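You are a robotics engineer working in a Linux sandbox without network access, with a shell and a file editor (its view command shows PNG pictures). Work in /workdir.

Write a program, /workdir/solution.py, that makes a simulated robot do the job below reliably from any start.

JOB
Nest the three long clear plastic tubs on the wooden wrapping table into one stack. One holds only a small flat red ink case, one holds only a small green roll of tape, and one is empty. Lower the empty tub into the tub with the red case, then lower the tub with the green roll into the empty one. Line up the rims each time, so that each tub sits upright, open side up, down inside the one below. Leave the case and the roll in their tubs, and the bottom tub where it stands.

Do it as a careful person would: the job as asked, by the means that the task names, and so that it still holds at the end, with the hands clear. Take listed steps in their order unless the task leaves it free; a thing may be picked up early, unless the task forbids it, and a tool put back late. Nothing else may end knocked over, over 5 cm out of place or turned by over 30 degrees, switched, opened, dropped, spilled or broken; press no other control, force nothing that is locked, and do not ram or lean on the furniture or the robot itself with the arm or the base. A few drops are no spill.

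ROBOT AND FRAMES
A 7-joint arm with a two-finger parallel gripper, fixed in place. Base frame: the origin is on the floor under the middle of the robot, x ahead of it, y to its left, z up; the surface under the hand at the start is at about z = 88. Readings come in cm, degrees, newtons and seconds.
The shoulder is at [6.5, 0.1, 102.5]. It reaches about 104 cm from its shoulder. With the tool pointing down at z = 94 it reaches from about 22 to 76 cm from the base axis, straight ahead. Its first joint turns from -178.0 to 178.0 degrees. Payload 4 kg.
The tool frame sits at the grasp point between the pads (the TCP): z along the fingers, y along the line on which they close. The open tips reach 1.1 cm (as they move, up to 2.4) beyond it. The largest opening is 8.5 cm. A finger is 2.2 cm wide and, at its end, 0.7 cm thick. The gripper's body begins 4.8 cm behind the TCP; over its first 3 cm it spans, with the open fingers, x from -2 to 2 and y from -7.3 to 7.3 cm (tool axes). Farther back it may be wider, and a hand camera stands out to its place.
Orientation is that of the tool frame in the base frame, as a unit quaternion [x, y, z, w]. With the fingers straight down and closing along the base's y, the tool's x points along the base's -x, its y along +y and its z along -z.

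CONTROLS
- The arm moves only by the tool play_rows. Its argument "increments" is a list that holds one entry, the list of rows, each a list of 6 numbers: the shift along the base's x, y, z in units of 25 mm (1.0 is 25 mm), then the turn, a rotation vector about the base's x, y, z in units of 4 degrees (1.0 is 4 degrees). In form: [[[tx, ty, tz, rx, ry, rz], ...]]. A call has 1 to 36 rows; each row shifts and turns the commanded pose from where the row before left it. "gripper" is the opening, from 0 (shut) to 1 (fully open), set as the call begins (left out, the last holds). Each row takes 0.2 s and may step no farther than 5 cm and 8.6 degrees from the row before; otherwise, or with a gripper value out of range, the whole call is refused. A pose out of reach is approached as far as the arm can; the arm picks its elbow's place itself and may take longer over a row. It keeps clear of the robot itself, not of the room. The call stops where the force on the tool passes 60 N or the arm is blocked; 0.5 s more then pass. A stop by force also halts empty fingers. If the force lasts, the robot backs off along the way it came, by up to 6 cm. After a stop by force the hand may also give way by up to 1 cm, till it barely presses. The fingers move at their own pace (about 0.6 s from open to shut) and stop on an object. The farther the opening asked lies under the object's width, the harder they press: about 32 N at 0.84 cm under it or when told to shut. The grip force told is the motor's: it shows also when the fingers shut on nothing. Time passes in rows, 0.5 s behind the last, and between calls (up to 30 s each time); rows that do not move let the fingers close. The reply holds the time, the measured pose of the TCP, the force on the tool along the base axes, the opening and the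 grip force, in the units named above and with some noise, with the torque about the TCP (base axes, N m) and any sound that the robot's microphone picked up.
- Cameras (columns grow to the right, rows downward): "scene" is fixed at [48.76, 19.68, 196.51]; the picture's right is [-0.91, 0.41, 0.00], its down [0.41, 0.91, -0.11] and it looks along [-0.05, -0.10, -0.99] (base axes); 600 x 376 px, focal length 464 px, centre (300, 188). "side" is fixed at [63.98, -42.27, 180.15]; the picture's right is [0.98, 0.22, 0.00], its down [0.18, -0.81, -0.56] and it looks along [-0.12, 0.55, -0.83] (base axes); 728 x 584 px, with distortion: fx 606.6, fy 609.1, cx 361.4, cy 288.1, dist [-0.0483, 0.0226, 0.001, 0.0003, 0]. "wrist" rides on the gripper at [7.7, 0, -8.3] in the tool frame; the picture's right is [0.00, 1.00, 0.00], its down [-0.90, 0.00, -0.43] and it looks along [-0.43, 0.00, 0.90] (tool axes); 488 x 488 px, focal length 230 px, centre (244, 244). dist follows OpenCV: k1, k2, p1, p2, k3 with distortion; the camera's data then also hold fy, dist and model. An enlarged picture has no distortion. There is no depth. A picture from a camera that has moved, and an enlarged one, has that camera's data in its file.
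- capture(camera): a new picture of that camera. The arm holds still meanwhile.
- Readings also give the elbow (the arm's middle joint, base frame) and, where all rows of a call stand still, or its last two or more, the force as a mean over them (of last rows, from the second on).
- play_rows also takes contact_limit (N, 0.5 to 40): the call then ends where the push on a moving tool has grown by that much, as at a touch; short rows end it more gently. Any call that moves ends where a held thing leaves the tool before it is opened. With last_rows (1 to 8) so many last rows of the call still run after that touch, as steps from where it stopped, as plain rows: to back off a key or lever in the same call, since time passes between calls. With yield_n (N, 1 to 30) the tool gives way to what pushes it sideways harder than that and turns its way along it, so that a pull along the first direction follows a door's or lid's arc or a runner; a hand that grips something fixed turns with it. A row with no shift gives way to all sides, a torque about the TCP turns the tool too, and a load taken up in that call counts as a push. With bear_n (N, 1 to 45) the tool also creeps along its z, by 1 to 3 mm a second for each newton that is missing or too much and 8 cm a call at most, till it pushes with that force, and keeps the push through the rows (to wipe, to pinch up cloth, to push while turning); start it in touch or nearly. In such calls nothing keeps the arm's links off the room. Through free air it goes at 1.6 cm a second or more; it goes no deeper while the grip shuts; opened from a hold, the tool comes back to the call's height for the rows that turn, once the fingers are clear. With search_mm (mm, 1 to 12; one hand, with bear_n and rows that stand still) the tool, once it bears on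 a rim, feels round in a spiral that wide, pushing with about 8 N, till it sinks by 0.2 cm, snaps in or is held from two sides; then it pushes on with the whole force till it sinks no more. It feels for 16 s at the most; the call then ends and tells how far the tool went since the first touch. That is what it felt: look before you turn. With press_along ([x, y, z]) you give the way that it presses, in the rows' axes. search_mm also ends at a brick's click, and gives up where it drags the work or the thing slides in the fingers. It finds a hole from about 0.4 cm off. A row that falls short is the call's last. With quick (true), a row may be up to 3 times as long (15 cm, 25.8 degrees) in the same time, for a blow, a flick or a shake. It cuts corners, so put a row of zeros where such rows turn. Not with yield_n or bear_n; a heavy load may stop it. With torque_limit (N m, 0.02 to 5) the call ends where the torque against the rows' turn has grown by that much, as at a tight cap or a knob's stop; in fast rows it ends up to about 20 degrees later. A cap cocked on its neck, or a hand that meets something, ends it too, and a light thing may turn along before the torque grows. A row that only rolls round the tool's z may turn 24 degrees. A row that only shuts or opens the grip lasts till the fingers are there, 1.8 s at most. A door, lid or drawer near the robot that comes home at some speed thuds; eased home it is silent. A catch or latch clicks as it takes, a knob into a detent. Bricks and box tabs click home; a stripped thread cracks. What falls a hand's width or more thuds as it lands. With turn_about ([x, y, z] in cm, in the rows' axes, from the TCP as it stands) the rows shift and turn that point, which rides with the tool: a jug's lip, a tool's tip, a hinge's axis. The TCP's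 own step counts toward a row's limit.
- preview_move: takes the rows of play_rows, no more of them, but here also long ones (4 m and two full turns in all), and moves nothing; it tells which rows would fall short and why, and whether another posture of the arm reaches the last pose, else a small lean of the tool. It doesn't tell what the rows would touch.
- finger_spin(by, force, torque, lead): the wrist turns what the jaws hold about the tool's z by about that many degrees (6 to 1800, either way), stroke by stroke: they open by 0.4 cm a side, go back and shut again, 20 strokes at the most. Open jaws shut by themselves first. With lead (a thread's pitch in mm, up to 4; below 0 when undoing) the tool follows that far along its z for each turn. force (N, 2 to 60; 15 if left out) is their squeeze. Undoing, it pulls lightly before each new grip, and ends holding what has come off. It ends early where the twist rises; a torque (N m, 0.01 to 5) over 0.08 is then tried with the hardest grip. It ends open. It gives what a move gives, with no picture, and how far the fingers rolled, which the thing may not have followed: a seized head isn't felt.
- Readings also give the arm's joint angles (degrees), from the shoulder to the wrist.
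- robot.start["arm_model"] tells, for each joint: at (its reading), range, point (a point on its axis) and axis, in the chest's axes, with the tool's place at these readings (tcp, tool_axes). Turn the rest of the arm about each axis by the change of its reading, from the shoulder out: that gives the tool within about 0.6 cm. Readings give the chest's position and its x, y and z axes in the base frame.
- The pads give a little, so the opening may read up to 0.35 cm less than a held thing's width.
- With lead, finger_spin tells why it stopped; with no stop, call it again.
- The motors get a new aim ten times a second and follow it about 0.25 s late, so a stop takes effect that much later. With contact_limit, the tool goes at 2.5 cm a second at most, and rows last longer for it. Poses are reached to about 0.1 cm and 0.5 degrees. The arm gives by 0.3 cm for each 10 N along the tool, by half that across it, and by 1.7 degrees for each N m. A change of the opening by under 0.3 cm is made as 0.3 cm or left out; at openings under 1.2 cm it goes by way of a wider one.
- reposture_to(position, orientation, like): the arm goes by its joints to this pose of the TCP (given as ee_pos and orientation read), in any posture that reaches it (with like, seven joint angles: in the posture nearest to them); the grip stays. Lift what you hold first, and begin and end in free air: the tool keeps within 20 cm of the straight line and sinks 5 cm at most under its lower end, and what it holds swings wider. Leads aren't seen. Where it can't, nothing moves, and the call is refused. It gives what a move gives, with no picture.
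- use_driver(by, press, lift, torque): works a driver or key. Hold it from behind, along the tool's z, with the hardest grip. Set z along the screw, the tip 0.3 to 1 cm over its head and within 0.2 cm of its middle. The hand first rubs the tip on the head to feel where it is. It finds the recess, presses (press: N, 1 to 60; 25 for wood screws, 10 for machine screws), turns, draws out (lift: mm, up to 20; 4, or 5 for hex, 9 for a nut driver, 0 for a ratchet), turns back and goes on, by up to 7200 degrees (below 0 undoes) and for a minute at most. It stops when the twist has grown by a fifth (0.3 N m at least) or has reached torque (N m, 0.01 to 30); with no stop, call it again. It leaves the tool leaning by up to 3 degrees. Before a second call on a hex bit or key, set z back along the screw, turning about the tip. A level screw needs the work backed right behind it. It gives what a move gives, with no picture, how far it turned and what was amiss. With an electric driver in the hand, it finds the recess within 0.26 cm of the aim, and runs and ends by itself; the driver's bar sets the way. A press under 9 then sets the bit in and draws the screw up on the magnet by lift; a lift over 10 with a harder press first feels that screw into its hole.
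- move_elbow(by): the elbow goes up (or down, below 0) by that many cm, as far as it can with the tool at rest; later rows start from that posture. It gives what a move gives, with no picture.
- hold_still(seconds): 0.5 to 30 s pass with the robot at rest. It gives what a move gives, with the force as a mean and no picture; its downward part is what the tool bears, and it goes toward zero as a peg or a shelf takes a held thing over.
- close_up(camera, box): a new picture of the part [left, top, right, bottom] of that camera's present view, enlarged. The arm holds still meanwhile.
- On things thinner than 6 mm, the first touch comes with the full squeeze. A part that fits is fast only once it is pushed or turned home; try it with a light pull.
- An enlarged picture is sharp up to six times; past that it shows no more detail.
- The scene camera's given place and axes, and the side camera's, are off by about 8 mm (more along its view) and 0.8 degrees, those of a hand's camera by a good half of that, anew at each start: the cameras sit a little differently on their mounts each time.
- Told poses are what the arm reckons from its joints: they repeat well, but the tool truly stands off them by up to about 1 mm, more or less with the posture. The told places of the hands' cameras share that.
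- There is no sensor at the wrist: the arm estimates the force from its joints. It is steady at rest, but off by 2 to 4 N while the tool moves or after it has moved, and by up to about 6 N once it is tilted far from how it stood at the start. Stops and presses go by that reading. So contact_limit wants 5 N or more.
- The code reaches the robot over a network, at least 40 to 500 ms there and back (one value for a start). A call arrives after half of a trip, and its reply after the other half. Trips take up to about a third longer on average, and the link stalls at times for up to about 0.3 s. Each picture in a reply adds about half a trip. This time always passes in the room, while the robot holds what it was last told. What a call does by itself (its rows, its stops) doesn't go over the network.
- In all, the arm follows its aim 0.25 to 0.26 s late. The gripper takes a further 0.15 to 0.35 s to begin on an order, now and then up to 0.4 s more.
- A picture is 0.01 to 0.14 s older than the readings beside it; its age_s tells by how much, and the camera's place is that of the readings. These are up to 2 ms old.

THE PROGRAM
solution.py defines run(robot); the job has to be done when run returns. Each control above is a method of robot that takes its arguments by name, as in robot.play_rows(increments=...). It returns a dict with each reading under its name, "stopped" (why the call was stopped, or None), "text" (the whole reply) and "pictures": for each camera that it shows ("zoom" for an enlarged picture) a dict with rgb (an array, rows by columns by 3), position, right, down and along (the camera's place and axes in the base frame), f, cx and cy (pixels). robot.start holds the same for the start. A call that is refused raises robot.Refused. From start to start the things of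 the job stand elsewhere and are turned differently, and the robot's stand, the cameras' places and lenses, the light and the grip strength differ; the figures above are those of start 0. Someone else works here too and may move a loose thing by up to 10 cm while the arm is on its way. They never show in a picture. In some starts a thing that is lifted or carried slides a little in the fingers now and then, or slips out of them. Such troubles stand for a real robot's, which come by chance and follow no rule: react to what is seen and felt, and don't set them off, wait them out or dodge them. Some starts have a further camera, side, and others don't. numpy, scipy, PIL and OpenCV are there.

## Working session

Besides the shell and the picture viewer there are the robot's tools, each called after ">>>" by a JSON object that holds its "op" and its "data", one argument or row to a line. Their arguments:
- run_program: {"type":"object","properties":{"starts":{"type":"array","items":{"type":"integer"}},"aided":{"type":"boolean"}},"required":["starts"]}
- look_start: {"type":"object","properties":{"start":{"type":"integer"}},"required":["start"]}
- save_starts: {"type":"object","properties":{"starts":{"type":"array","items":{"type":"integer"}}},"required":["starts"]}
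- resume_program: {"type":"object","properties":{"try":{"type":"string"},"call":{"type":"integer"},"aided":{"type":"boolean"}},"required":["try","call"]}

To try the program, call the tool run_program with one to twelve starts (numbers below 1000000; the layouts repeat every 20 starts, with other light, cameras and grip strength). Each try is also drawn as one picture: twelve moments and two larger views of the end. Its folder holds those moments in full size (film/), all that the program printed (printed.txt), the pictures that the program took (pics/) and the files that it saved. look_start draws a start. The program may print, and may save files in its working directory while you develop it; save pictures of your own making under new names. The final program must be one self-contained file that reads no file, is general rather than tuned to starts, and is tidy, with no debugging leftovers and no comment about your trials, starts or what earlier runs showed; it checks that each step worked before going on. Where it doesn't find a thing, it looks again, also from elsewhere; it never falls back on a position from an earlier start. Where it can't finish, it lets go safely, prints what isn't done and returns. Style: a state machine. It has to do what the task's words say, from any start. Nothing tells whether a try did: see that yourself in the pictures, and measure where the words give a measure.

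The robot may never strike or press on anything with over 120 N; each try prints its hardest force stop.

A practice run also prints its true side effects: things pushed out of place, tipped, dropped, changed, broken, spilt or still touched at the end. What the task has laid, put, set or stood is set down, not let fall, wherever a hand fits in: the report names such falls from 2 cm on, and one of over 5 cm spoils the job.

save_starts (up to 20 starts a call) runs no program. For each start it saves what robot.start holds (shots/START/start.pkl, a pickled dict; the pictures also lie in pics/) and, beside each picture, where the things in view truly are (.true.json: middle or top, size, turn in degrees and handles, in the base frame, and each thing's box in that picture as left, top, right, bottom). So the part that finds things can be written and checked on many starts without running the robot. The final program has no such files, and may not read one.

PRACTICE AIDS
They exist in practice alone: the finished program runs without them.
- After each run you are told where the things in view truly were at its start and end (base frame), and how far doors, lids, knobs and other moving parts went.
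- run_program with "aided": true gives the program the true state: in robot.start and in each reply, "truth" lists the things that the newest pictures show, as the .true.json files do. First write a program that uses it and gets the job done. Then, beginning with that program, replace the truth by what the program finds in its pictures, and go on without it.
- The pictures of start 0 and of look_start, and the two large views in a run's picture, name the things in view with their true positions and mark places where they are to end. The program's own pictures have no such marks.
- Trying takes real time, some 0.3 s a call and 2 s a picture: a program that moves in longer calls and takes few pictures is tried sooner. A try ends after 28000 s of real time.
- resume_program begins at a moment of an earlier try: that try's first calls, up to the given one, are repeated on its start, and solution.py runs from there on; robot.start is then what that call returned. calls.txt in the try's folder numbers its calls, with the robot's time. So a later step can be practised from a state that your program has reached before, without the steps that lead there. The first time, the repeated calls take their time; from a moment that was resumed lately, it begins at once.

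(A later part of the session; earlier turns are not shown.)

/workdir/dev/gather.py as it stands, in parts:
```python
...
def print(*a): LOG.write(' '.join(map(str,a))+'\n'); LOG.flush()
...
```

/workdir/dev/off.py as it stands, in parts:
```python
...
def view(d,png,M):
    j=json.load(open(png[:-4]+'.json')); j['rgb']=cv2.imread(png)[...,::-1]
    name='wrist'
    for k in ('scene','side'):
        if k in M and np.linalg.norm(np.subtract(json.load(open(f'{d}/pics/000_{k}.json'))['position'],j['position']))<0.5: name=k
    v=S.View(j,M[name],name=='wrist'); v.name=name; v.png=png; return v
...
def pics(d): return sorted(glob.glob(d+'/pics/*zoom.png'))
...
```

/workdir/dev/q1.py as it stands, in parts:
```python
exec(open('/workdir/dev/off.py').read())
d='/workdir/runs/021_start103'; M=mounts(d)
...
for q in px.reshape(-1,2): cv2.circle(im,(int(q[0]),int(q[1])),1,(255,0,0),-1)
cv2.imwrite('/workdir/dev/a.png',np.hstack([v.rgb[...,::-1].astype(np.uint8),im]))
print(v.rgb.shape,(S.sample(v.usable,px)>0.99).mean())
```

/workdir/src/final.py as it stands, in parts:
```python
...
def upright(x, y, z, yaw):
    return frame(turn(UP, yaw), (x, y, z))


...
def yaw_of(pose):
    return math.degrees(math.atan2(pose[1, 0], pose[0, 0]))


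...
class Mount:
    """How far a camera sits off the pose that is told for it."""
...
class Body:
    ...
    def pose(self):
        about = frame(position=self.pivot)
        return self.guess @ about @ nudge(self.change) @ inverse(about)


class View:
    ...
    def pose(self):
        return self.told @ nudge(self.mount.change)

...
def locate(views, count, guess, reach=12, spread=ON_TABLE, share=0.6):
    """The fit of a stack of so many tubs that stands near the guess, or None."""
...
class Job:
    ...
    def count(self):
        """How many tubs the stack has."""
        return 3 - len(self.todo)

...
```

>>> {"op": "run_program", "data": {
  "starts": [3010,3031,3052,3073,3094,3115,3136,3157,3178,3199],
  "aided": false
}}

```text
start 3010: the program ran to its end; ended at 145 s after 107 calls; force stops 0; side effects: none; picture: runs/024_start3010/film.png
truly, at the start (base frame, cm): felt tote middle [72.1, -5.9, 94.5], turned -53.0 degrees; scrap tote top [52.5, 14.2, 88.5], turned -133.0 degrees; lace tote middle [29.0, 36.1, 94.5], turned -135.0 degrees; felt tote top [72.1, -5.9, 88.5], turned -53.0 degrees; scrap tote middle [52.5, 14.2, 94.5], turned -133.0 degrees; ink case middle [52.5, 14.2, 89.4], turned -133.0 degrees
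truly, at the end (base frame, cm): felt tote middle [52.4, 14.2, 100.0], turned 47.0 degrees; scrap tote top [52.4, 14.2, 88.5], turned -133.0 degrees; lace tote middle [52.4, 14.2, 105.4], turned -133.0 degrees; felt tote top [52.4, 14.2, 93.9], turned 47.0 degrees; paper tape roll middle [52.4, 14.2, 100.2], turned -133.0 degrees; scrap tote middle [52.4, 14.2, 94.5], turned -133.0 degrees; ink case middle [52.4, 14.2, 89.4], turned -133.0 degrees; wood beads drawer middle [82.0, 33.9, 123.3], slid to 0.0 (shut 0.0, open 10.5); ear wires drawer middle [82.0, 33.9, 118.7], slid to 0.0 (shut 0.0, open 10.5); washers drawer middle [66.8, 49.2, 123.3], slid to 0.0 (shut 0.0, open 10.5); fuses drawer middle [66.8, 49.2, 118.7], slid to 0.0 (shut 0.0, open 10.5); wire drawer middle [82.0, 33.9, 114.1], slid to -0.0 (shut 0.0, open 10.5); glass beads drawer middle [87.1, 28.9, 123.3], slid to 0.0 (shut 0.0, open 10.5); screw eyes drawer middle [66.8, 49.2, 114.1], slid to 0.0 (shut 0.0, open 10.5); head pins drawer middle [87.1, 28.9, 118.7], slid to 0.0 (shut 0.0, open 10.5); pom poms drawer middle [82.0, 33.9, 109.5], slid to 0.0 (shut 0.0, open 10.5)
truly, parts that move: hand vacuum power button slides from 0 (shut) to 2 (open) mm: -0 at the start, -0 to -0 on the way, -0 at the end; wire drawer slides from 0 (shut) to 105 (open) mm: -0 at the start, -0 to -0 on the way, -0 at the end; ear wires drawer slides from 0 (shut) to 105 (open) mm: 0 at the start, 0 to 0 on the way, 0 at the end; pom poms drawer slides from 0 (shut) to 105 (open) mm: 0 at the start, 0 to 0 on the way, 0 at the end; wood beads drawer slides from 0 (shut) to 105 (open) mm: 0 at the start, 0 to 0 on the way, 0 at the end; screw eyes drawer slides from 0 (shut) to 105 (open) mm: 0 at the start, 0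 to 0 on the way, 0 at the end; fuses drawer slides from 0 (shut) to 105 (open) mm: 0 at the start, 0 to 0 on the way, 0 at the end; hearts drawer slides from 0 (shut) to 105 (open) mm: -0 at the start, -0 to -0 on the way, -0 at the end
The three tubs are nested.

start 3031: the program ran to its end; ended at 213 s after 173 calls; force stops 0; side effects: none; picture: runs/024_start3031/film.png
truly, at the start (base frame, cm): felt tote middle [69.6, 1.0, 94.5], turned 125.0 degrees; scrap tote top [48.6, 21.9, 88.5], turned -129.0 degrees; lace tote middle [29.0, 43.1, 94.5], turned -135.0 degrees; felt tote top [69.6, 1.0, 88.5], turned 125.0 degrees; scrap tote middle [48.6, 21.9, 94.5], turned -129.0 degrees; paper tape roll middle [29.0, 43.1, 89.3], turned -135.0 degrees; ink case middle [48.6, 21.9, 89.4], turned -129.0 degrees; glue stick middle [8.5, 49.5, 92.8], turned 135.0 degrees; key rings drawer middle [61.7, 61.4, 118.7], slid to 0.0 (shut 0.0, open 10.5); knobs drawer middle [61.7, 61.4, 114.1], slid to 0.0 (shut 0.0, open 10.5); fuses drawer middle [66.8, 56.3, 118.7], slid to 0.0 (shut 0.0, open 10.5); screw eyes drawer middle [66.8, 56.3, 114.1], slid to 0.0 (shut 0.0, open 10.5); screws drawer middle [61.7, 61.4, 123.3], slid to -0.0 (shut 0.0, open 10.5); washers drawer middle [66.8, 56.3, 123.3], slid to 0.0 (shut 0.0, open 10.5); clips drawer middle [61.7, 61.4, 109.5], slid to 0.0 (shut 0.0, open 10.5); staples drawer middle [66.8, 56.3, 109.5], slid to 0.0 (shut 0.0, open 10.5)
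truly, at the end (base frame, cm): felt tote middle [48.5, 21.8, 99.9], turned -129.0 degrees; scrap tote top [48.5, 21.8, 88.5], turned -129.0 degrees; lace tote middle [48.5, 21.7, 105.4], turned -129.0 degrees; felt tote top [48.5, 21.8, 93.9], turned -129.0 degrees; paper tape roll middle [48.6, 21.8, 100.2], turned -129.0 degrees; scrap tote middle [48.5, 21.8, 94.5], turned -129.0 degrees; ink case middle [48.5, 21.8, 89.4], turned -129.0 degrees; ribbon reel middle [62.1, 49.9, 146.4], turned -50.0 degrees; ribbon reel middle [76.0, 36.2, 146.4], turned -44.0 degrees; ribbon reel middle [70.8, 43.8, 147.0], turned -48.0 degrees; ear wire packet middle [80.3, 39.2, 118.2], turned 9.0 degrees; wire packet middle [80.3, 39.2, 113.6], turned 63.0 degrees; washers drawer middle [66.8, 56.3, 123.3], slid to 0.0 (shut 0.0, open 10.5); wood beads drawer middle [82.0, 41.0, 123.3], slid to 0.0 (shut 0.0, open 10.5); fuses drawer middle [66.8, 56.3, 118.7], slid to 0.0 (shut 0.0, open 10.5); ear wires drawer middle [82.0, 41.0, 118.7], slid to 0.0 (shut 0.0, open 10.5)
truly, parts that move: key rings drawer slides from 0 (shut) to 105 (open) mm: 0 at the start, 0 to 0 on the way, 0 at the end; knobs drawer slides from 0 (shut) to 105 (open) mm: 0 at the start, 0 to 0 on the way, 0 at the end; fuses drawer slides from 0 (shut) to 105 (open) mm: 0 at the start, 0 to 0 on the way, 0 at the end; screw eyes drawer slides from 0 (shut) to 105 (open) mm: 0 at the start, 0 to 0 on the way, 0 at the end; screws drawer slides from 0 (shut) to 105 (open) mm: -0 at the start, -0 to -0 on the way, -0 at the end; washers drawer slides from 0 (shut) to 105 (open) mm: 0 at the start, 0 to 0 on the way, 0 at the end; clips drawer slides from 0 (shut) to 105 (open) mm: 0 at the start, 0 to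 0 on the way, 0 at the end; staples drawer slides from 0 (shut) to 105 (open) mm: 0 at the start, 0 to 0 on the way, 0 at the end
The three tubs are nested.

start 3052: the program ran to its end; ended at 160 s after 107 calls; force stops 0; side effects: none; picture: runs/024_start3052/film.png
truly, at the start (base frame, cm): felt tote middle [77.9, 2.5, 94.5], turned -46.0 degrees; scrap tote top [53.0, 19.4, 88.5], turned 53.0 degrees; lace tote middle [34.3, 39.1, 94.5], turned -137.0 degrees; felt tote top [77.9, 2.5, 88.5], turned -46.0 degrees; paper tape roll middle [34.3, 39.1, 89.3], turned -137.0 degrees; scrap tote middle [53.0, 19.4, 94.5], turned 53.0 degrees; glue stick middle [12.0, 46.0, 92.8], turned 135.0 degrees; ink case middle [53.0, 19.4, 89.4], turned 53.0 degrees
truly, at the end (base frame, cm): felt tote middle [52.8, 19.2, 100.0], turned 52.0 degrees; scrap tote top [52.8, 19.2, 88.5], turned 52.0 degrees; lace tote middle [52.9, 19.2, 105.4], turned -128.0 degrees; felt tote top [52.8, 19.2, 93.9], turned 52.0 degrees; paper tape roll middle [52.9, 19.2, 100.2], turned -128.0 degrees; scrap tote middle [52.8, 19.2, 94.5], turned 52.0 degrees; ink case middle [52.8, 19.2, 89.4], turned 52.0 degrees; ribbon reel middle [65.7, 46.4, 146.4], turned -50.0 degrees; ribbon reel middle [79.6, 32.7, 146.4], turned -44.0 degrees; ribbon reel middle [74.3, 40.2, 147.0], turned -48.0 degrees; washers drawer middle [70.3, 52.8, 123.3], slid to 0.0 (shut 0.0, open 10.5); fuses drawer middle [70.3, 52.8, 118.7], slid to 0.0 (shut 0.0, open 10.5); wood beads drawer middle [85.6, 37.5, 123.3], slid to 0.0 (shut 0.0, open 10.5); ear wires drawer middle [85.6, 37.5, 118.7], slid to 0.0 (shut 0.0, open 10.5); screw eyes drawer middle [70.3, 52.8, 114.1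], slid to 0.0 (shut 0.0, open 10.5); screws drawer middle [65.2, 57.8, 123.3], slid to -0.0 (shut 0.0, open 10.5)
truly, parts that move: key rings drawer slides from 0 (shut) to 105 (open) mm: 0 at the start, 0 to 0 on the way, 0 at the end; screws drawer slides from 0 (shut) to 105 (open) mm: -0 at the start, -0 to -0 on the way, -0 at the end; felt pads drawer slides from 0 (shut) to 105 (open) mm: 0 at the start, 0 to 0 on the way, 0 at the end; cup hooks drawer slides from 0 (shut) to 105 (open) mm: 0 at the start, 0 to 0 on the way, 0 at the end; knobs drawer slides from 0 (shut) to 105 (open) mm: 0 at the start, 0 to 0 on the way, 0 at the end; hinges drawer slides from 0 (shut) to 105 (open) mm: -0 at the start, -0 to -0 on the way, -0 at the end; fuses drawer slides from 0 (shut) to 105 (open) mm: 0 at the start, 0 to 0 on the way, 0 at the end; washers drawer slides from 0 (shut) to 105 (open) mm: 0 at the start, 0 to 0 on the way, 0 at the end
The three tubs are nested.

start 3073: the program ran to its end; ended at 140 s after 131 calls; force stops 0; side effects: none; picture: runs/024_start3073/film.png
truly, at the start (base frame, cm): felt tote middle [66.2, -7.9, 94.5], turned -8.0 degrees; scrap tote top [46.7, 18.4, 88.5], turned -135.0 degrees; lace tote middle [28.1, 30.8, 94.5], turned 58.0 degrees; felt tote top [66.2, -7.9, 88.5], turned -8.0 degrees; paper tape roll middle [28.1, 30.8, 89.3], turned 58.0 degrees; glue stick middle [8.5, 42.4, 92.8], turned 135.0 degrees; scrap tote middle [46.7, 18.4, 94.5], turned -135.0 degrees; ink case middle [46.7, 18.4, 89.4], turned -135.0 degrees; brush glass middle [1.4, 55.2, 92.6], turned 135.0 degrees; water jug middle [29.0, 65.8, 98.5], turned -65.0 degrees; art brush middle [15.6, 60.8,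 88.5], turned 145.0 degrees; felt pads drawer middle [56.6, 59.4, 118.7], slid to 0.0 (shut 0.0, open 10.5); hinges drawer middle [56.6, 59.4, 114.1], slid to -0.0 (shut 0.0, open 10.5); anchors drawer middle [51.5, 64.5, 118.7], slid to -0.0 (shut 0.0, open 10.5); bulbs drawer middle [51.5, 64.5, 114.1], slid to 0.0 (shut 0.0, open 10.5)
truly, at the end (base frame, cm): felt tote middle [46.5, 18.2, 99.9], turned 45.0 degrees; scrap tote top [46.5, 18.2, 88.5], turned -135.0 degrees; lace tote middle [46.5, 18.2, 105.4], turned 45.0 degrees; felt tote top [46.5, 18.2, 93.9], turned 45.0 degrees; paper tape roll middle [46.5, 18.2, 100.2], turned 45.0 degrees; scrap tote middle [46.5, 18.2, 94.5], turned -135.0 degrees; ink case middle [46.5, 18.2, 89.4], turned -135.0 degrees; ribbon reel middle [62.1, 42.8, 146.4], turned -50.0 degrees; ribbon reel middle [70.8, 36.7, 147.0], turned -48.0 degrees; washers drawer middle [66.8, 49.2, 123.3], slid to 0.0 (shut 0.0, open 10.5); ribbon reel middle [76.0, 29.1, 146.4], turned -44.0 degrees; fuses drawer middle [66.8, 49.2, 118.7], slid to 0.0 (shut 0.0, open 10.5); ribbon reel middle [56.5, 51.6, 145.9], turned -50.0 degrees; screws drawer middle [61.7, 54.3, 123.3], slid to -0.0 (shut 0.0, open 10.5); screw eyes drawer middle [66.8, 49.2, 114.1], slid to 0.0 (shut 0.0, open 10.5); key rings drawer middle [61.7, 54.3, 118.7], slid to 0.0 (shut 0.0, open 10.5)
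truly, parts that move: felt pads drawer slides from 0 (shut) to 105 (open) mm: 0 at the start, 0 to 0 on the way, 0 at the end; hinges drawer slides from 0 (shut) to 105 (open) mm: -0 at the start, -0 to -0 on the way, -0 at the end; anchors drawer slides from 0 (shut) to 105 (open) mm: -0 at the start, -0 to -0 on the way, -0 at the end; bulbs drawer slides from 0 (shut) to 105 (open) mm: 0 at the start, 0 to 0 on the way, 0 at the end; cup hooks drawer slides from 0 (shut) to 105 (open) mm: 0 at the start, 0 to 0 on the way, 0 at the end; picture hooks drawer slides from 0 (shut) to 105 (open) mm: 0 at the start, 0 to 0 on the way, 0 at the end; key rings drawer slides from 0 (shut) to 105 (open) mm: 0 at the start, 0 to 0 on the way, 0 at the end; dowels drawer slides from 0 (shut) to 105 (open) mm: 0 at the start, 0 to 0 on the way, 0 at the end
The three tubs are nested.

start 3094: the program ran to its end; ended at 138 s after 105 calls; force stops 0; side effects: none; picture: runs/024_start3094/film.png
truly, at the start (base frame, cm): felt tote middle [63.6, -3.7, 94.5], turned 20.0 degrees; scrap tote top [41.9, 15.8, 88.5], turned 39.0 degrees; lace tote middle [27.8, 37.4, 94.5], turned -135.0 degrees; felt tote top [63.6, -3.7, 88.5], turned 20.0 degrees; scrap tote middle [41.9, 15.8, 94.5], turned 39.0 degrees; ink case middle [41.9, 15.8, 89.4], turned 39.0 degrees
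truly, at the end (base frame, cm): felt tote middle [41.7, 15.8, 99.9], turned 39.0 degrees; scrap tote top [41.7, 15.8, 88.5], turned 39.0 degrees; lace tote middle [41.7, 15.8, 105.4], turned -141.0 degrees; felt tote top [41.7, 15.8, 93.9], turned 39.0 degrees; paper tape roll middle [41.7, 15.8, 100.2], turned -141.0 degrees; scrap tote middle [41.7, 15.8, 94.5], turned 39.0 degrees; ink case middle [41.7, 15.8, 89.4], turned 39.0 degrees; ribbon reel middle [58.6, 46.4, 146.4], turned -50.0 degrees; ribbon reel middle [72.5, 32.7, 146.4], turned -44.0 degrees; ribbon reel middle [67.3, 40.2, 147.0], turned -48.0 degrees
truly, parts that move: hand vacuum power button slides from 0 (shut) to 2 (open) mm: -0 at the start, -0 to -0 on the way, -0 at the end; head pins drawer slides from 0 (shut) to 105 (open) mm: 0 at the start, 0 to 0 on the way, 0 at the end; ear wires drawer slides from 0 (shut) to 105 (open) mm: 0 at the start, 0 to 0 on the way, 0 at the end; glass beads drawer slides from 0 (shut) to 105 (open) mm: 0 at the start, 0 to 0 on the way, 0 at the end; wood beads drawer slides from 0 (shut) to 105 (open) mm: 0 at the start, 0 to 0 on the way, 0 at the end; cones drawer slides from 0 (shut) to 105 (open) mm: 0 at the start, 0 to 0 on the way, 0 at the end; wire drawer slides from 0 (shut) to 105 (open) mm: -0 at the start, -0 to -0 on the way, -0 at the end; bails drawer slides from 0 (shut) to 105 (open) mm: 0 at the start, 0 to 0 on the way, 0 at the end
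The three tubs are nested.

start 3115: the program ran to its end; ended at 159 s after 108 calls; force stops 0; side effects: none; picture: runs/024_start3115/film.png
truly, at the start (base frame, cm): felt tote middle [71.3, -5.7, 94.5], turned -150.0 degrees; scrap tote top [46.5, 18.7, 88.5], turned -123.0 degrees; lace tote middle [32.5, 39.6, 94.5], turned -135.0 degrees; felt tote top [71.3, -5.7, 88.5], turned -150.0 degrees; scrap tote middle [46.5, 18.7, 94.5], turned -123.0 degrees; ink case middle [46.5, 18.7, 89.4], turned -123.0 degrees; paper tape roll middle [32.5, 39.6, 89.3], turned -135.0 degrees; glue stick middle [12.0, 46.0, 92.8], turned 135.0 degrees; screw eyes drawer middle [70.3, 52.8, 114.1], slid to 0.0 (shut 0.0, open 10.5); knobs drawer middle [65.2, 57.8, 114.1], slid to 0.0 (shut 0.0, open 10.5); staples drawer middle [70.3, 52.8, 109.5], slid to 0.0 (shut 0.0, open 10.5); clips drawer middle [65.2, 57.8, 109.5], slid to 0.0 (shut 0.0, open 10.5); fuses drawer middle [70.3, 52.8, 118.7], slid to 0.0 (shut 0.0, open 10.5); key rings drawer middle [65.2, 57.8, 118.7], slid to 0.0 (shut 0.0, open 10.5); spare keys drawer middle [70.3, 52.8, 104.9], slid to 0.0 (shut 0.0, open 10.5); rivets drawer middle [65.2, 57.8, 104.9], slid to 0.0 (shut 0.0, open 10.5)
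truly, at the end (base frame, cm): felt tote middle [46.4, 18.7, 99.9], turned -123.0 degrees; scrap tote top [46.4, 18.7, 88.5], turned -123.0 degrees; lace tote middle [46.3, 18.7, 105.4], turned -123.0 degrees; felt tote top [46.4, 18.7, 93.9], turned -123.0 degrees; paper tape roll middle [46.3, 18.7, 100.2], turned -123.0 degrees; scrap tote middle [46.4, 18.7, 94.5], turned -123.0 degrees; ink case middle [46.4, 18.7, 89.4], turned -123.0 degrees
truly, parts that move: screw eyes drawer slides from 0 (shut) to 105 (open) mm: 0 at the start, 0 to 0 on the way, 0 at the end; knobs drawer slides from 0 (shut) to 105 (open) mm: 0 at the start, 0 to 0 on the way, 0 at the end; staples drawer slides from 0 (shut) to 105 (open) mm: 0 at the start, 0 to 0 on the way, 0 at the end; clips drawer slides from 0 (shut) to 105 (open) mm: 0 at the start, 0 to 0 on the way, 0 at the end; fuses drawer slides from 0 (shut) to 105 (open) mm: 0 at the start, 0 to 0 on the way, 0 at the end; key rings drawer slides from 0 (shut) to 105 (open) mm: 0 at the start, 0 to 0 on the way, 0 at the end; spare keys drawer slides from 0 (shut) to 105 (open) mm: 0 at the start, 0 to 0 on the way, 0 at the end; rivets drawer slides from 0 (shut) to 105 (open) mm: 0 at the start, 0 to 0 on the way, 0 at the end
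The three tubs are nested.

start 3136: the program ran to its end; ended at 125 s after 108 calls; force stops 0; side effects: none; picture: runs/024_start3136/film.png
truly, at the start (base frame, cm): felt tote middle [74.2, -6.0, 94.5], turned -100.0 degrees; scrap tote top [50.2, 21.9, 88.5], turned -135.0 degrees; lace tote middle [32.5, 39.6, 94.5], turned -135.0 degrees; felt tote top [74.2, -6.0, 88.5], turned -100.0 degrees
truly, at the end (base frame, cm): felt tote middle [50.1, 22.0, 100.0], turned -135.0 degrees; scrap tote top [50.1, 22.0, 88.5], turned -135.0 degrees; lace tote middle [50.0, 22.0, 105.4], turned -135.0 degrees; felt tote top [50.1, 22.0, 93.9], turned -135.0 degrees; paper tape roll middle [50.1, 22.0, 100.2], turned -135.0 degrees; scrap tote middle [50.1, 22.0, 94.5], turned -135.0 degrees; ink case middle [50.1, 22.0, 89.4], turned -135.0 degrees; ribbon reel middle [65.7, 46.4, 146.4], turned -50.0 degrees; ribbon reel middle [74.3, 40.2, 147.0], turned -48.0 degrees; washers drawer middle [70.3, 52.8, 123.3], slid to 0.0 (shut 0.0, open 10.5); ribbon reel middle [79.6, 32.7, 146.4], turned -44.0 degrees; fuses drawer middle [70.3, 52.8, 118.7], slid to 0.0 (shut 0.0, open 10.5); ribbon reel middle [60.1, 55.2, 145.9], turned -50.0 degrees; screws drawer middle [65.2, 57.8, 123.3], slid to -0.0 (shut 0.0, open 10.5); screw eyes drawer middle [70.3, 52.8, 114.1], slid to 0.0 (shut 0.0, open 10.5); key rings drawer middle [65.2, 57.8, 118.7], slid to 0.0 (shut 0.0, open 10.5)
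truly, parts that move: screw eyes drawer slides from 0 (shut) to 105 (open) mm: 0 at the start, 0 to 0 on the way, 0 at the end; fuses drawer slides from 0 (shut) to 105 (open) mm: 0 at the start, 0 to 0 on the way, 0 at the end; staples drawer slides from 0 (shut) to 105 (open) mm: 0 at the start, 0 to 0 on the way, 0 at the end; washers drawer slides from 0 (shut) to 105 (open) mm: 0 at the start, 0 to 0 on the way, 0 at the end; spare keys drawer slides from 0 (shut) to 105 (open) mm: 0 at the start, 0 to 0 on the way, 0 at the end; knobs drawer slides from 0 (shut) to 105 (open) mm: 0 at the start, 0 to 0 on the way, 0 at the end; key rings drawer slides from 0 (shut) to 105 (open) mm: 0 at the start, 0 to 0 on the way, 0 at the end; wire drawer slides from 0 (shut) to 105 (open) mm: -0 at the start, -0 to -0 on the way, -0 at the end
The three tubs are nested.

start 3157: the program ran to its end; ended at 151 s after 121 calls; force stops 0; side effects: none; picture: runs/024_start3157/film.png
truly, at the start (base frame, cm): felt tote middle [74.1, -4.7, 94.5], turned 122.0 degrees; scrap tote top [51.2, 15.4, 88.5], turned -128.0 degrees; lace tote middle [36.1, 36.1, 94.5], turned -135.0 degrees; felt tote top [74.1, -4.7, 88.5], turned 122.0 degrees; paper tape roll middle [36.1, 36.1, 89.3], turned -135.0 degrees; scrap tote middle [51.2, 15.4, 94.5], turned -128.0 degrees; ink case middle [51.2, 15.4, 89.4], turned -128.0 degrees; glue stick middle [15.6, 42.4, 92.8], turned 135.0 degrees; knobs drawer middle [68.7, 54.3, 114.1], slid to 0.0 (shut 0.0, open 10.5); hinges drawer middle [63.6, 59.4, 114.1], slid to -0.0 (shut 0.0, open 10.5); key rings drawer middle [68.7, 54.3, 118.7], slid to 0.0 (shut 0.0, open 10.5); felt pads drawer middle [63.6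, 59.4, 118.7], slid to 0.0 (shut 0.0, open 10.5); clips drawer middle [68.7, 54.3, 109.5], slid to 0.0 (shut 0.0, open 10.5); dowels drawer middle [63.6, 59.4, 109.5], slid to 0.0 (shut 0.0, open 10.5); screws drawer middle [68.7, 54.3, 123.3], slid to -0.0 (shut 0.0, open 10.5); cup hooks drawer middle [63.6, 59.4, 123.3], slid to 0.0 (shut 0.0, open 10.5)
truly, at the end (base frame, cm): felt tote middle [51.0, 15.2, 99.9], turned -128.0 degrees; scrap tote top [51.1, 15.2, 88.5], turned -128.0 degrees; lace tote middle [51.0, 15.2, 105.4], turned -128.0 degrees; felt tote top [51.1, 15.2, 93.9], turned -128.0 degrees; paper tape roll middle [51.0, 15.2, 100.2], turned -128.0 degrees; scrap tote middle [51.1, 15.2, 94.5], turned -128.0 degrees; ink case middle [51.1, 15.2, 89.4], turned -128.0 degrees; ribbon reel middle [69.2, 42.8, 146.4], turned -50.0 degrees; ribbon reel middle [77.9, 36.7, 147.0], turned -48.0 degrees
truly, parts that move: knobs drawer slides from 0 (shut) to 105 (open) mm: 0 at the start, 0 to 0 on the way, 0 at the end; hinges drawer slides from 0 (shut) to 105 (open) mm: -0 at the start, -0 to -0 on the way, -0 at the end; key rings drawer slides from 0 (shut) to 105 (open) mm: 0 at the start, 0 to 0 on the way, 0 at the end; felt pads drawer slides from 0 (shut) to 105 (open) mm: 0 at the start, 0 to 0 on the way, 0 at the end; clips drawer slides from 0 (shut) to 105 (open) mm: 0 at the start, 0 to 0 on the way, 0 at the end; dowels drawer slides from 0 (shut) to 105 (open) mm: 0 at the start, 0 to 0 on the way, 0 at the end; screws drawer slides from 0 (shut) to 105 (open) mm: -0 at the start, -0 to -0 on the way, -0 at the end; cup hooks drawer slides from 0 (shut) to 105 (open) mm: 0 at the start, 0 to 0 on the way, 0 at the end
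The three tubs are nested.

start 3178: the program ran to its end; ended at 178 s after 111 calls; force stops 0; side effects: none; picture: runs/024_start3178/film.png
truly, at the start (base frame, cm): felt tote middle [70.2, -8.0, 94.5], turned -52.0 degrees; scrap tote top [47.4, 18.6, 88.5], turned 69.0 degrees; lace tote middle [32.5, 39.6, 94.5], turned -135.0 degrees; felt tote top [70.2, -8.0, 88.5], turned -52.0 degrees; scrap tote middle [47.4, 18.6, 94.5], turned 69.0 degrees; ink case middle [47.4, 18.6, 89.4], turned 69.0 degrees
truly, at the end (base frame, cm): felt tote middle [47.2, 18.5, 99.9], turned 69.0 degrees; scrap tote top [47.2, 18.5, 88.5], turned 69.0 degrees; lace tote middle [47.2, 18.5, 105.4], turned -111.0 degrees; felt tote top [47.2, 18.5, 93.9], turned 69.0 degrees; paper tape roll middle [47.2, 18.5, 100.2], turned -111.0 degrees; scrap tote middle [47.2, 18.5, 94.5], turned 69.0 degrees; ink case middle [47.2, 18.5, 89.4], turned 69.0 degrees; ribbon reel middle [65.7, 46.4, 146.4], turned -50.0 degrees; ribbon reel middle [74.3, 40.2, 147.0], turned -48.0 degrees
truly, parts that move: spare keys drawer slides from 0 (shut) to 105 (open) mm: 0 at the start, 0 to 0 on the way, 0 at the end; wire drawer slides from 0 (shut) to 105 (open) mm: -0 at the start, -0 to -0 on the way, -0 at the end; ear wires drawer slides from 0 (shut) to 105 (open) mm: 0 at the start, 0 to 0 on the way, 0 at the end; hand vacuum power button slides from 0 (shut) to 2 (open) mm: -0 at the start, -0 to -0 on the way, -0 at the end; pom poms drawer slides from 0 (shut) to 105 (open) mm: 0 at the start, 0 to 0 on the way, 0 at the end; wood beads drawer slides from 0 (shut) to 105 (open) mm: 0 at the start, 0 to 0 on the way, 0 at the end; hearts drawer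 slides from 0 (shut) to 105 (open) mm: -0 at the start, -0 to -0 on the way, -0 at the end; rivets drawer slides from 0 (shut) to 105 (open) mm: 0 at the start, 0 to 0 on the way, 0 at the end
The three tubs are nested.

start 3199: the program ran to its end; ended at 146 s after 116 calls; force stops 0; side effects: none; picture: runs/024_start3199/film.png
truly, at the start (base frame, cm): felt tote middle [73.5, -5.2, 94.5], turned 2.0 degrees; scrap tote top [51.2, 23.8, 88.5], turned 35.0 degrees; lace tote middle [32.5, 39.6, 94.5], turned -135.0 degrees; felt tote top [73.5, -5.2, 88.5], turned 2.0 degrees; glue stick middle [12.0, 46.0, 92.8], turned 135.0 degrees; paper tape roll middle [32.5, 39.6, 89.3], turned -135.0 degrees; scrap tote middle [51.2, 23.8, 94.5], turned 35.0 degrees; brush glass middle [5.0, 58.7, 92.6], turned 135.0 degrees; ink case middle [51.2, 23.8, 89.4], turned 35.0 degrees; art brush middle [19.1, 64.3, 88.5], turned 145.0 degrees
truly, at the end (base frame, cm): felt tote middle [51.5, 23.3, 99.9], turned 36.0 degrees; scrap tote top [51.5, 23.3, 88.5], turned 36.0 degrees; lace tote middle [51.4, 23.3, 105.4], turned -144.0 degrees; felt tote top [51.5, 23.3, 93.9], turned 36.0 degrees; paper tape roll middle [51.5, 23.3, 100.2], turned -144.0 degrees; scrap tote middle [51.5, 23.3, 94.5], turned 36.0 degrees; ink case middle [51.5, 23.3, 89.4], turned 36.0 degrees; fuse packet middle [68.5, 51.0, 118.2], turned 36.0 degrees; ribbon reel middle [65.7, 46.4, 146.4], turned -50.0 degrees; screw packet middle [63.4, 56.1, 122.8], turned -18.0 degrees; washers drawer middle [70.3, 52.8, 123.3], slid to 0.0 (shut 0.0, open 10.5); fuses drawer middle [70.3, 52.8, 118.7], slid to 0.0 (shut 0.0, open 10.5); ribbon reel middle [74.3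, 40.2, 147.0], turned -48.0 degrees; screws drawer middle [65.2, 57.8, 123.3], slid to -0.0 (shut 0.0, open 10.5); screw eyes drawer middle [70.3, 52.8, 114.1], slid to 0.0 (shut 0.0, open 10.5); ribbon reel middle [79.6, 32.7, 146.4], turned -44.0 degrees
truly, parts that move: anchors drawer slides from 0 (shut) to 105 (open) mm: -0 at the start, -0 to -0 on the way, -0 at the end; picture hooks drawer slides from 0 (shut) to 105 (open) mm: 0 at the start, 0 to 0 on the way, 0 at the end; nuts drawer slides from 0 (shut) to 105 (open) mm: 0 at the start, 0 to 0 on the way, 0 at the end; bulbs drawer slides from 0 (shut) to 105 (open) mm: 0 at the start, 0 to 0 on the way, 0 at the end; tacks drawer slides from 0 (shut) to 105 (open) mm: 0 at the start, 0 to 0 on the way, 0 at the end; hand vacuum power button slides from 0 (shut) to 2 (open) mm: -0 at the start, -0 to -0 on the way, -0 at the end; hinges drawer slides from 0 (shut) to 105 (open) mm: -0 at the start, -0 to -0 on the way, -0 at the end; screw eyes drawer slides from 0 (shut) to 105 (open) mm: 0 at the start, 0 to 0 on the way, 0 at the end
The three tubs are nested.
```

```bash
cd /workdir && ls runs/023_start2084 && head -c 1500 runs/023_start2084/calls.txt && wc -l runs/023_start2084/calls.txt
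```

```text
calls.txt
film
film.png
pics
printed.txt
solution.py
1 1.3 s play_rows
2 2.5 s play_rows
3 11.4 s reposture_to
4 11.5 s close_up
5 11.7 s close_up
6 11.9 s close_up
7 13.8 s preview_move
8 17.5 s play_rows
9 17.6 s close_up
10 17.9 s preview_move
11 21.9 s play_rows
12 22.1 s close_up
13 22.3 s preview_move
14 24.8 s play_rows
15 24.9 s close_up
16 25.2 s preview_move
17 27.6 s play_rows
18 27.7 s close_up
19 27.9 s close_up
20 28.2 s close_up
21 28.4 s preview_move
22 30.9 s play_rows
23 31.0 s close_up
24 31.3 s preview_move
25 35.3 s play_rows
26 35.4 s close_up
27 35.6 s close_up
28 35.8 s close_up
29 36.9 s close_up
30 37.1 s close_up
31 37.3 s close_up
32 39.2 s preview_move
33 42.4 s play_rows
34 42.6 s close_up
35 42.8 s preview_move
36 47.0 s play_rows
37 47.1 s close_up
38 47.4 s preview_move
39 49.9 s play_rows
40 50.0 s close_up
41 50.3 s preview_move
42 53.5 s play_rows
43 53.6 s close_up
44 53.9 s close_up
45 54.0 s close_up
46 54.3 s preview_move
47 56.7 s play_rows
48 56.8 s close_up
49 57.1 s preview_move
50 61.1 s play_rows
51 61.2 s close_up
52 61.5 s close_up
53 61.7 s close_up
54 62.7 s preview_move
55 66.8 s play_rows
56 66.9 s close_up
57 67.2 s preview_move
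58 67.3 s preview_move
59 67.5 s preview_move
60 67.6 s preview_move
61 67.7 s preview_move
62 67.9 s preview_move
63 68.0 s preview_move
64 71.0 s play_rows
65 71.2 s close_up
66 72.5 s play_rows
67 72.7 s close_up
68 76.0 s play_rows
69 76.2 s close_up
70 77.5 s play_rows
71 78.7 s play_rows
72 78.9 s close_up
73 79.1 s close_up
74 79.3 s close_up
7138 runs/023_start2084/calls.txt
```

```bash
cd /workdir && python3 - <<'E'
import glob
for d in sorted(glob.glob('runs/023*')+glob.glob('runs/024*')):
    c=[l.split()[-1] for l in open(d+'/calls.txt') if l.strip()]
    s=''.join({'play_rows':'M','close_up':'.','preview_move':'','reposture_to':'R'}.get(x,'?') for x in c)
    print(d[5:],s.count('M'),s, '|', open(d+'/printed.txt').read().strip()[:60])
E
```

```text
023_start2000 39 MMR...M.M.M.M...M.M...M.M.M.M.MM...M...M...M...M...MMMMM.M.M.M.M.MM...M...M...M...M...MMMMM.M | The three tubs are nested.
023_start2021 39 MMR...M.M.M.M...M.M...M.M.M.M.MM...M...M...M...M...MMMMM.M.M.M.M.MM...M...M...M...M...MMMMM.M | The three tubs are nested.
023_start2042 44 MMR...M.M.M.M...M.M...M.M.M.MMM.M.M.M.MM...M...M...M...M...MMMMM.M.M.M.M.MM...M...M...M...M...MMMMM.M | The three tubs are nested.
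023_start2063 39 MMR...M.M.M.M...M.M...M.M.M.M.MM...M...M...M...M...MMMMM.M.M.M.M.MM...M...M...M...M...MMMMM.M | The three tubs are nested.
023_start2084 45 MMR...M.M.M.M...M.M......M.M.M.M...M.M...M.M.M.M.MM...M...M...M...M...MMMMM.M.M.M.M.MM...M...M...M...M...MMMMM.M | The three tubs are nested.
023_start2105 44 MMR...M.M.M.M...M.M...M.M.M.MMM.M.M.M.MM...M...M...M...M...MMMMM.M.M.M.M.MM...M...M...M...M...MMMMM.M | The three tubs are nested.
023_start2126 39 MMR...M.M.M.M...M.M...M.M.M.M.MM..M..M..M..M..MMMMM.M.M.M.M.MM..M..M..M..M..MMMMM.M | The three tubs are nested.
023_start2147 39 MMR...M.M.M.M...M.M...M.M.M.M.MM...M...M...M...M...M...MMMM.M.M.M.M.MM...M...M...M...M...MMMMM.M | The three tubs are nested.
023_start2168 39 MMR...M.M.M.M...M.M...M.M.M.M.MM...M...M...M...M...MMMMM.M.M.M.M.MM...M...M...M...M...MMMMM.M | The three tubs are nested.
023_start2189 39 MMR...M.M.M.M...M.M...M.M.M.M.MM...M...M...M...M...MMMMM.M.M.M.M.MM...M...M...M...M...MMMMM.M | The three tubs are nested.
024_start3010 39 MMR...M.M.M.M...M.M...M.M.M.M.MM...M...M...M...M...MMMMM.M.M.M.M.MM...M...M...M...M...MMMMM.M | The three tubs are nested.
024_start3031 71 MMR...M.M.M.M...M.M...M.M.M.M.MM...M...MMMMM.M.M.M.MM...MMMMM...M.M.M.M.MM...MMMMM.M.M.M.MM...M...M...M...M...MMMMM.M.M.M.M.MM...M...M...M...M...MMMMM.M | The three tubs are nested.
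024_start3052 39 MMR...M.M.M.M...M.M...M.M.M.M.MM...M...M...M...M...MMMMM.M.M.M.M.MM...M...M...M...M...MMMMM.M | The three tubs are nested.
024_start3073 50 MMR...M.M.M.M...M.M...M.M.M.M.MM...M...M...M...M...MMMMM.M.M.M.M.MM...MMMMM...M.M.M.M.MM...M...M...M...M...MMMMM.M | The three tubs are nested.
024_start3094 39 MMR...M.M.M.M...M.M...M.M.M.M.MM...M...M...M...M...MMMMM.M.M.M.M.MM...M...M...M...M...MMMMM.M | The three tubs are nested.
024_start3115 39 MMR...M.M.M.M...M.M...M.M.M.M.MM...M...M...M...M...MMMMM.M.M.M.M.MM...M...M...M...M...MMMMM.M | The three tubs are nested.
024_start3136 39 MMR...M.M.M.M...M.M...M.M.M.M.MM...M...M...M...M...MMMMM.M.M.M.M.MM...M...M...M...M...MMMMM.M | The three tubs are nested.
024_start3157 44 MMR...M.M.M.M...M.M...M.M.M.MMM.M.M.M.MM...M...M...M...M...MMMMM.M.M.M.M.MM...M...M...M...M...MMMMM.M | The three tubs are nested.
024_start3178 39 MMR...M.M.M.M...M.M...M.M.M.M.MM...M...M...M...M...MMMMM.M.M.M.M.MM...M...M...M...M...MMMMM.M | The three tubs are nested.
024_start3199 44 MMR...M.M.M.M...M.M...M.M.M.MMM.M.M.M.MM...M...M...M...M...MMMMM.M.M.M.M.MM...M...M...M...M...MMMMM.M | The three tubs are nested.
```

View /workdir/runs/024_start3031/film.png

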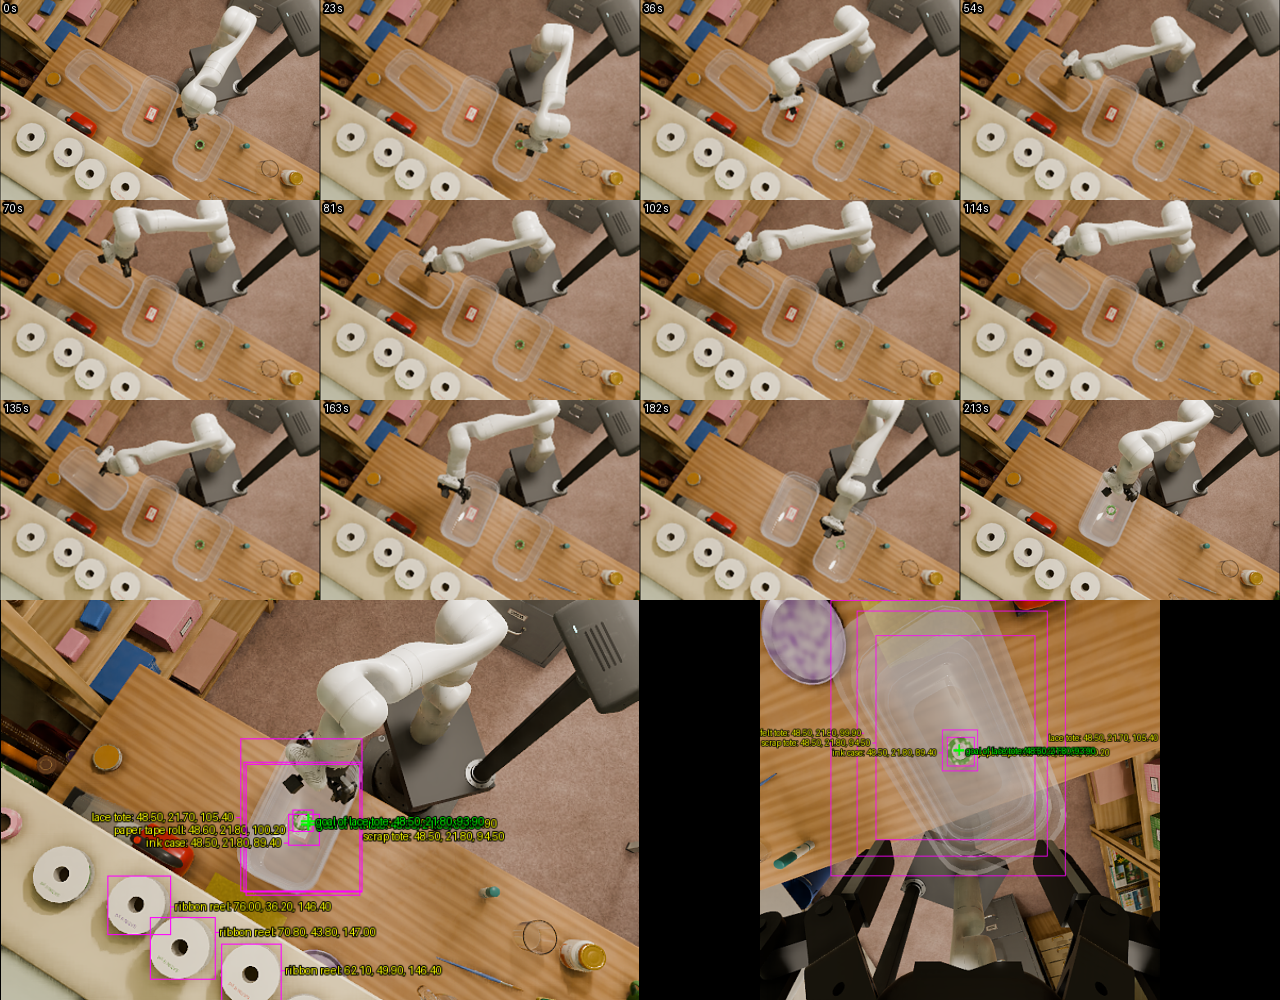

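```bash
cd /workdir && cat > dev/q2.py <<'E'
exec(open('/workdir/dev/off.py').read())
d=sys.argv[1]; lo,hi=int(sys.argv[2]),int(sys.argv[3])
M={k:S.Mount(1) for k in ('wrist','scene','side') if glob.glob(f'{d}/pics/000_{k}.json')}
ims=[]
for p in pics(d):
    v=view(d,p,M); n=int(p.split('/')[-1][:3])
    if v.name=='wrist' and lo<=n<=hi:
        im=cv2.resize(np.ascontiguousarray(v.rgb[...,::-1].astype(np.uint8)),(250,250),interpolation=cv2.INTER_AREA)
        cv2.putText(im,f'{n} z{v.told[2,3]:.0f}',(4,16),0,0.55,(0,255,255),2); ims.append(im)
while len(ims)%6: ims.append(np.zeros_like(ims[0]))
cv2.imwrite('/workdir/dev/a.png',np.vstack([np.hstack(ims[i:i+6]) for i in range(0,len(ims),6)]))
E
python3 dev/q2.py runs/024_start3031 36 118; grep -v preview runs/024_start3031/calls.txt | sed -n 27,100p | awk '{printf "%s:%s%s ", $1,$2,substr($4,1,1)}'
```

```text
35:48.8p 36:49.0c 37:52.5p 38:52.7c 39:54.2p 40:55.3p 41:55.5c 42:55.8c 43:56.1c 44:58.8p 45:59.0c 46:59.3c 47:59.6c 48:61.7p 49:63.2p 50:65.1p 51:66.8p 53:69.5p 54:69.7c 56:74.0p 57:74.2c 58:75.7p 59:75.9c 60:79.6p 61:79.8c 62:81.5p 63:82.8p 64:83.0c 65:83.3c 66:83.6c 67:86.3p 68:87.6p 69:89.6p 70:91.1p 72:94.6p 73:94.8c 74:95.1c 75:95.5c 77:98.7p 78:98.9c 80:102.4p 81:102.6c 82:104.1p 83:104.3c 84:107.8p 85:108.0c 86:109.7p 87:110.8p 88:111.0c 89:111.3c 90:111.6c 91:114.3p 92:115.6p 93:117.5p 94:119.0p 96:121.7p 97:122.1c 99:126.4p 100:126.6c 101:128.1p 102:128.3c 103:132.0p 104:132.2c 105:133.8p 106:134.9p 107:135.2c 108:135.5c 109:135.8c 110:138.5p 111:138.7c 112:139.0c 113:139.3c 114:145.6p 115:145.8c 
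```

View /workdir/dev/a.png

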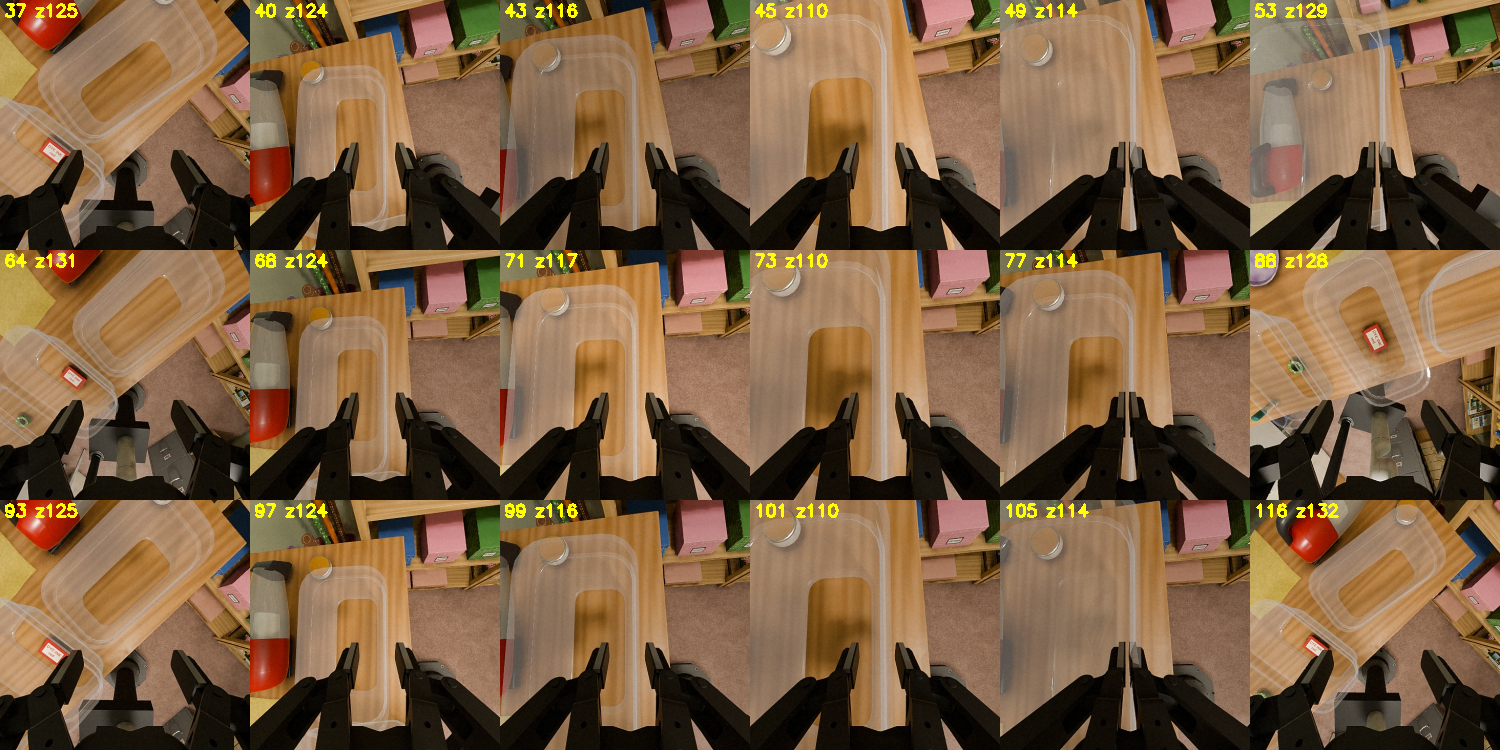

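```bash
cd /workdir && cat > dev/q3.py <<'E'
exec(open('/workdir/dev/off.py').read())
G={'023_start2042':(73.3,1.3,133),'023_start2105':(69.7,-8.3,-41),'024_start3157':(74.1,-4.7,122),'024_start3199':(73.5,-5.2,2),'023_start2084':(67.9,-2.8,-135)}
for r,(x,y,yaw) in G.items():
    d='/workdir/runs/'+r
    M={k:S.Mount(1) for k in ('wrist','scene','side') if glob.glob(f'{d}/pics/000_{k}.json')}
    V=[v for v in (view(d,p,M) for p in pics(d)) if v.name=='wrist']
    g=S.upright(x,y,101,yaw); out=[]
    for v in (V[7:14] if '2084' not in r else V[:16]):
        f=S.locate([v],1,g,spread=S.UNCALIBRATED,share=0.7)
        out.append(f"z{v.told[2,3]:.0f}:"+(f"({f.pose[0,3]:.1f},{f.pose[1,3]:.1f},{S.yaw_of(f.pose):.0f})" if f else '-'))
    print(r,' '.join(out))
E
python3 dev/q3.py; python3 dev/q2.py runs/024_start3073 74 112
```

```text
023_start2042 z124:(73.5,1.5,133) z124:(73.9,1.3,133) z116:(74.4,-6.5,134) z124:(74.3,-7.0,134) z124:(74.6,-7.3,134) z116:(74.7,-7.2,134) z110:(74.4,-7.4,134)
023_start2105 z125:(69.7,-8.1,-41) z124:(69.9,-8.0,-41) z116:(69.4,-5.2,-41) z125:(68.2,-0.3,-42) z124:(68.4,-0.3,-42) z117:(68.4,-0.1,-42) z110:(68.3,-0.3,-42)
024_start3157 z124:(73.7,-4.7,123) z124:(74.2,-4.3,122) z116:(79.9,-4.4,123) z124:(82.0,-4.2,123) z124:(82.5,-4.1,123) z116:(82.4,-4.0,123) z110:(82.4,-4.0,123)
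024_start3199 z124:(73.9,-5.2,2) z124:(73.8,-5.2,2) z116:(76.3,-6.9,2) z124:(76.5,-7.0,2) z124:(76.2,-6.9,2) z116:(76.3,-6.9,2) z110:(76.3,-6.9,2)
023_start2084 z130:(68.5,-3.0,-135) z124:- z125:(68.4,-3.1,-135) z125:- z124:- z125:- z125:(68.3,-2.2,-135) z125:(68.3,-2.1,-135) z124:- z125:- z125:- z124:- z124:- z125:(68.3,-2.2,-135) z124:(68.7,-3.0,-135) z122:(68.4,-2.6,-135)
```

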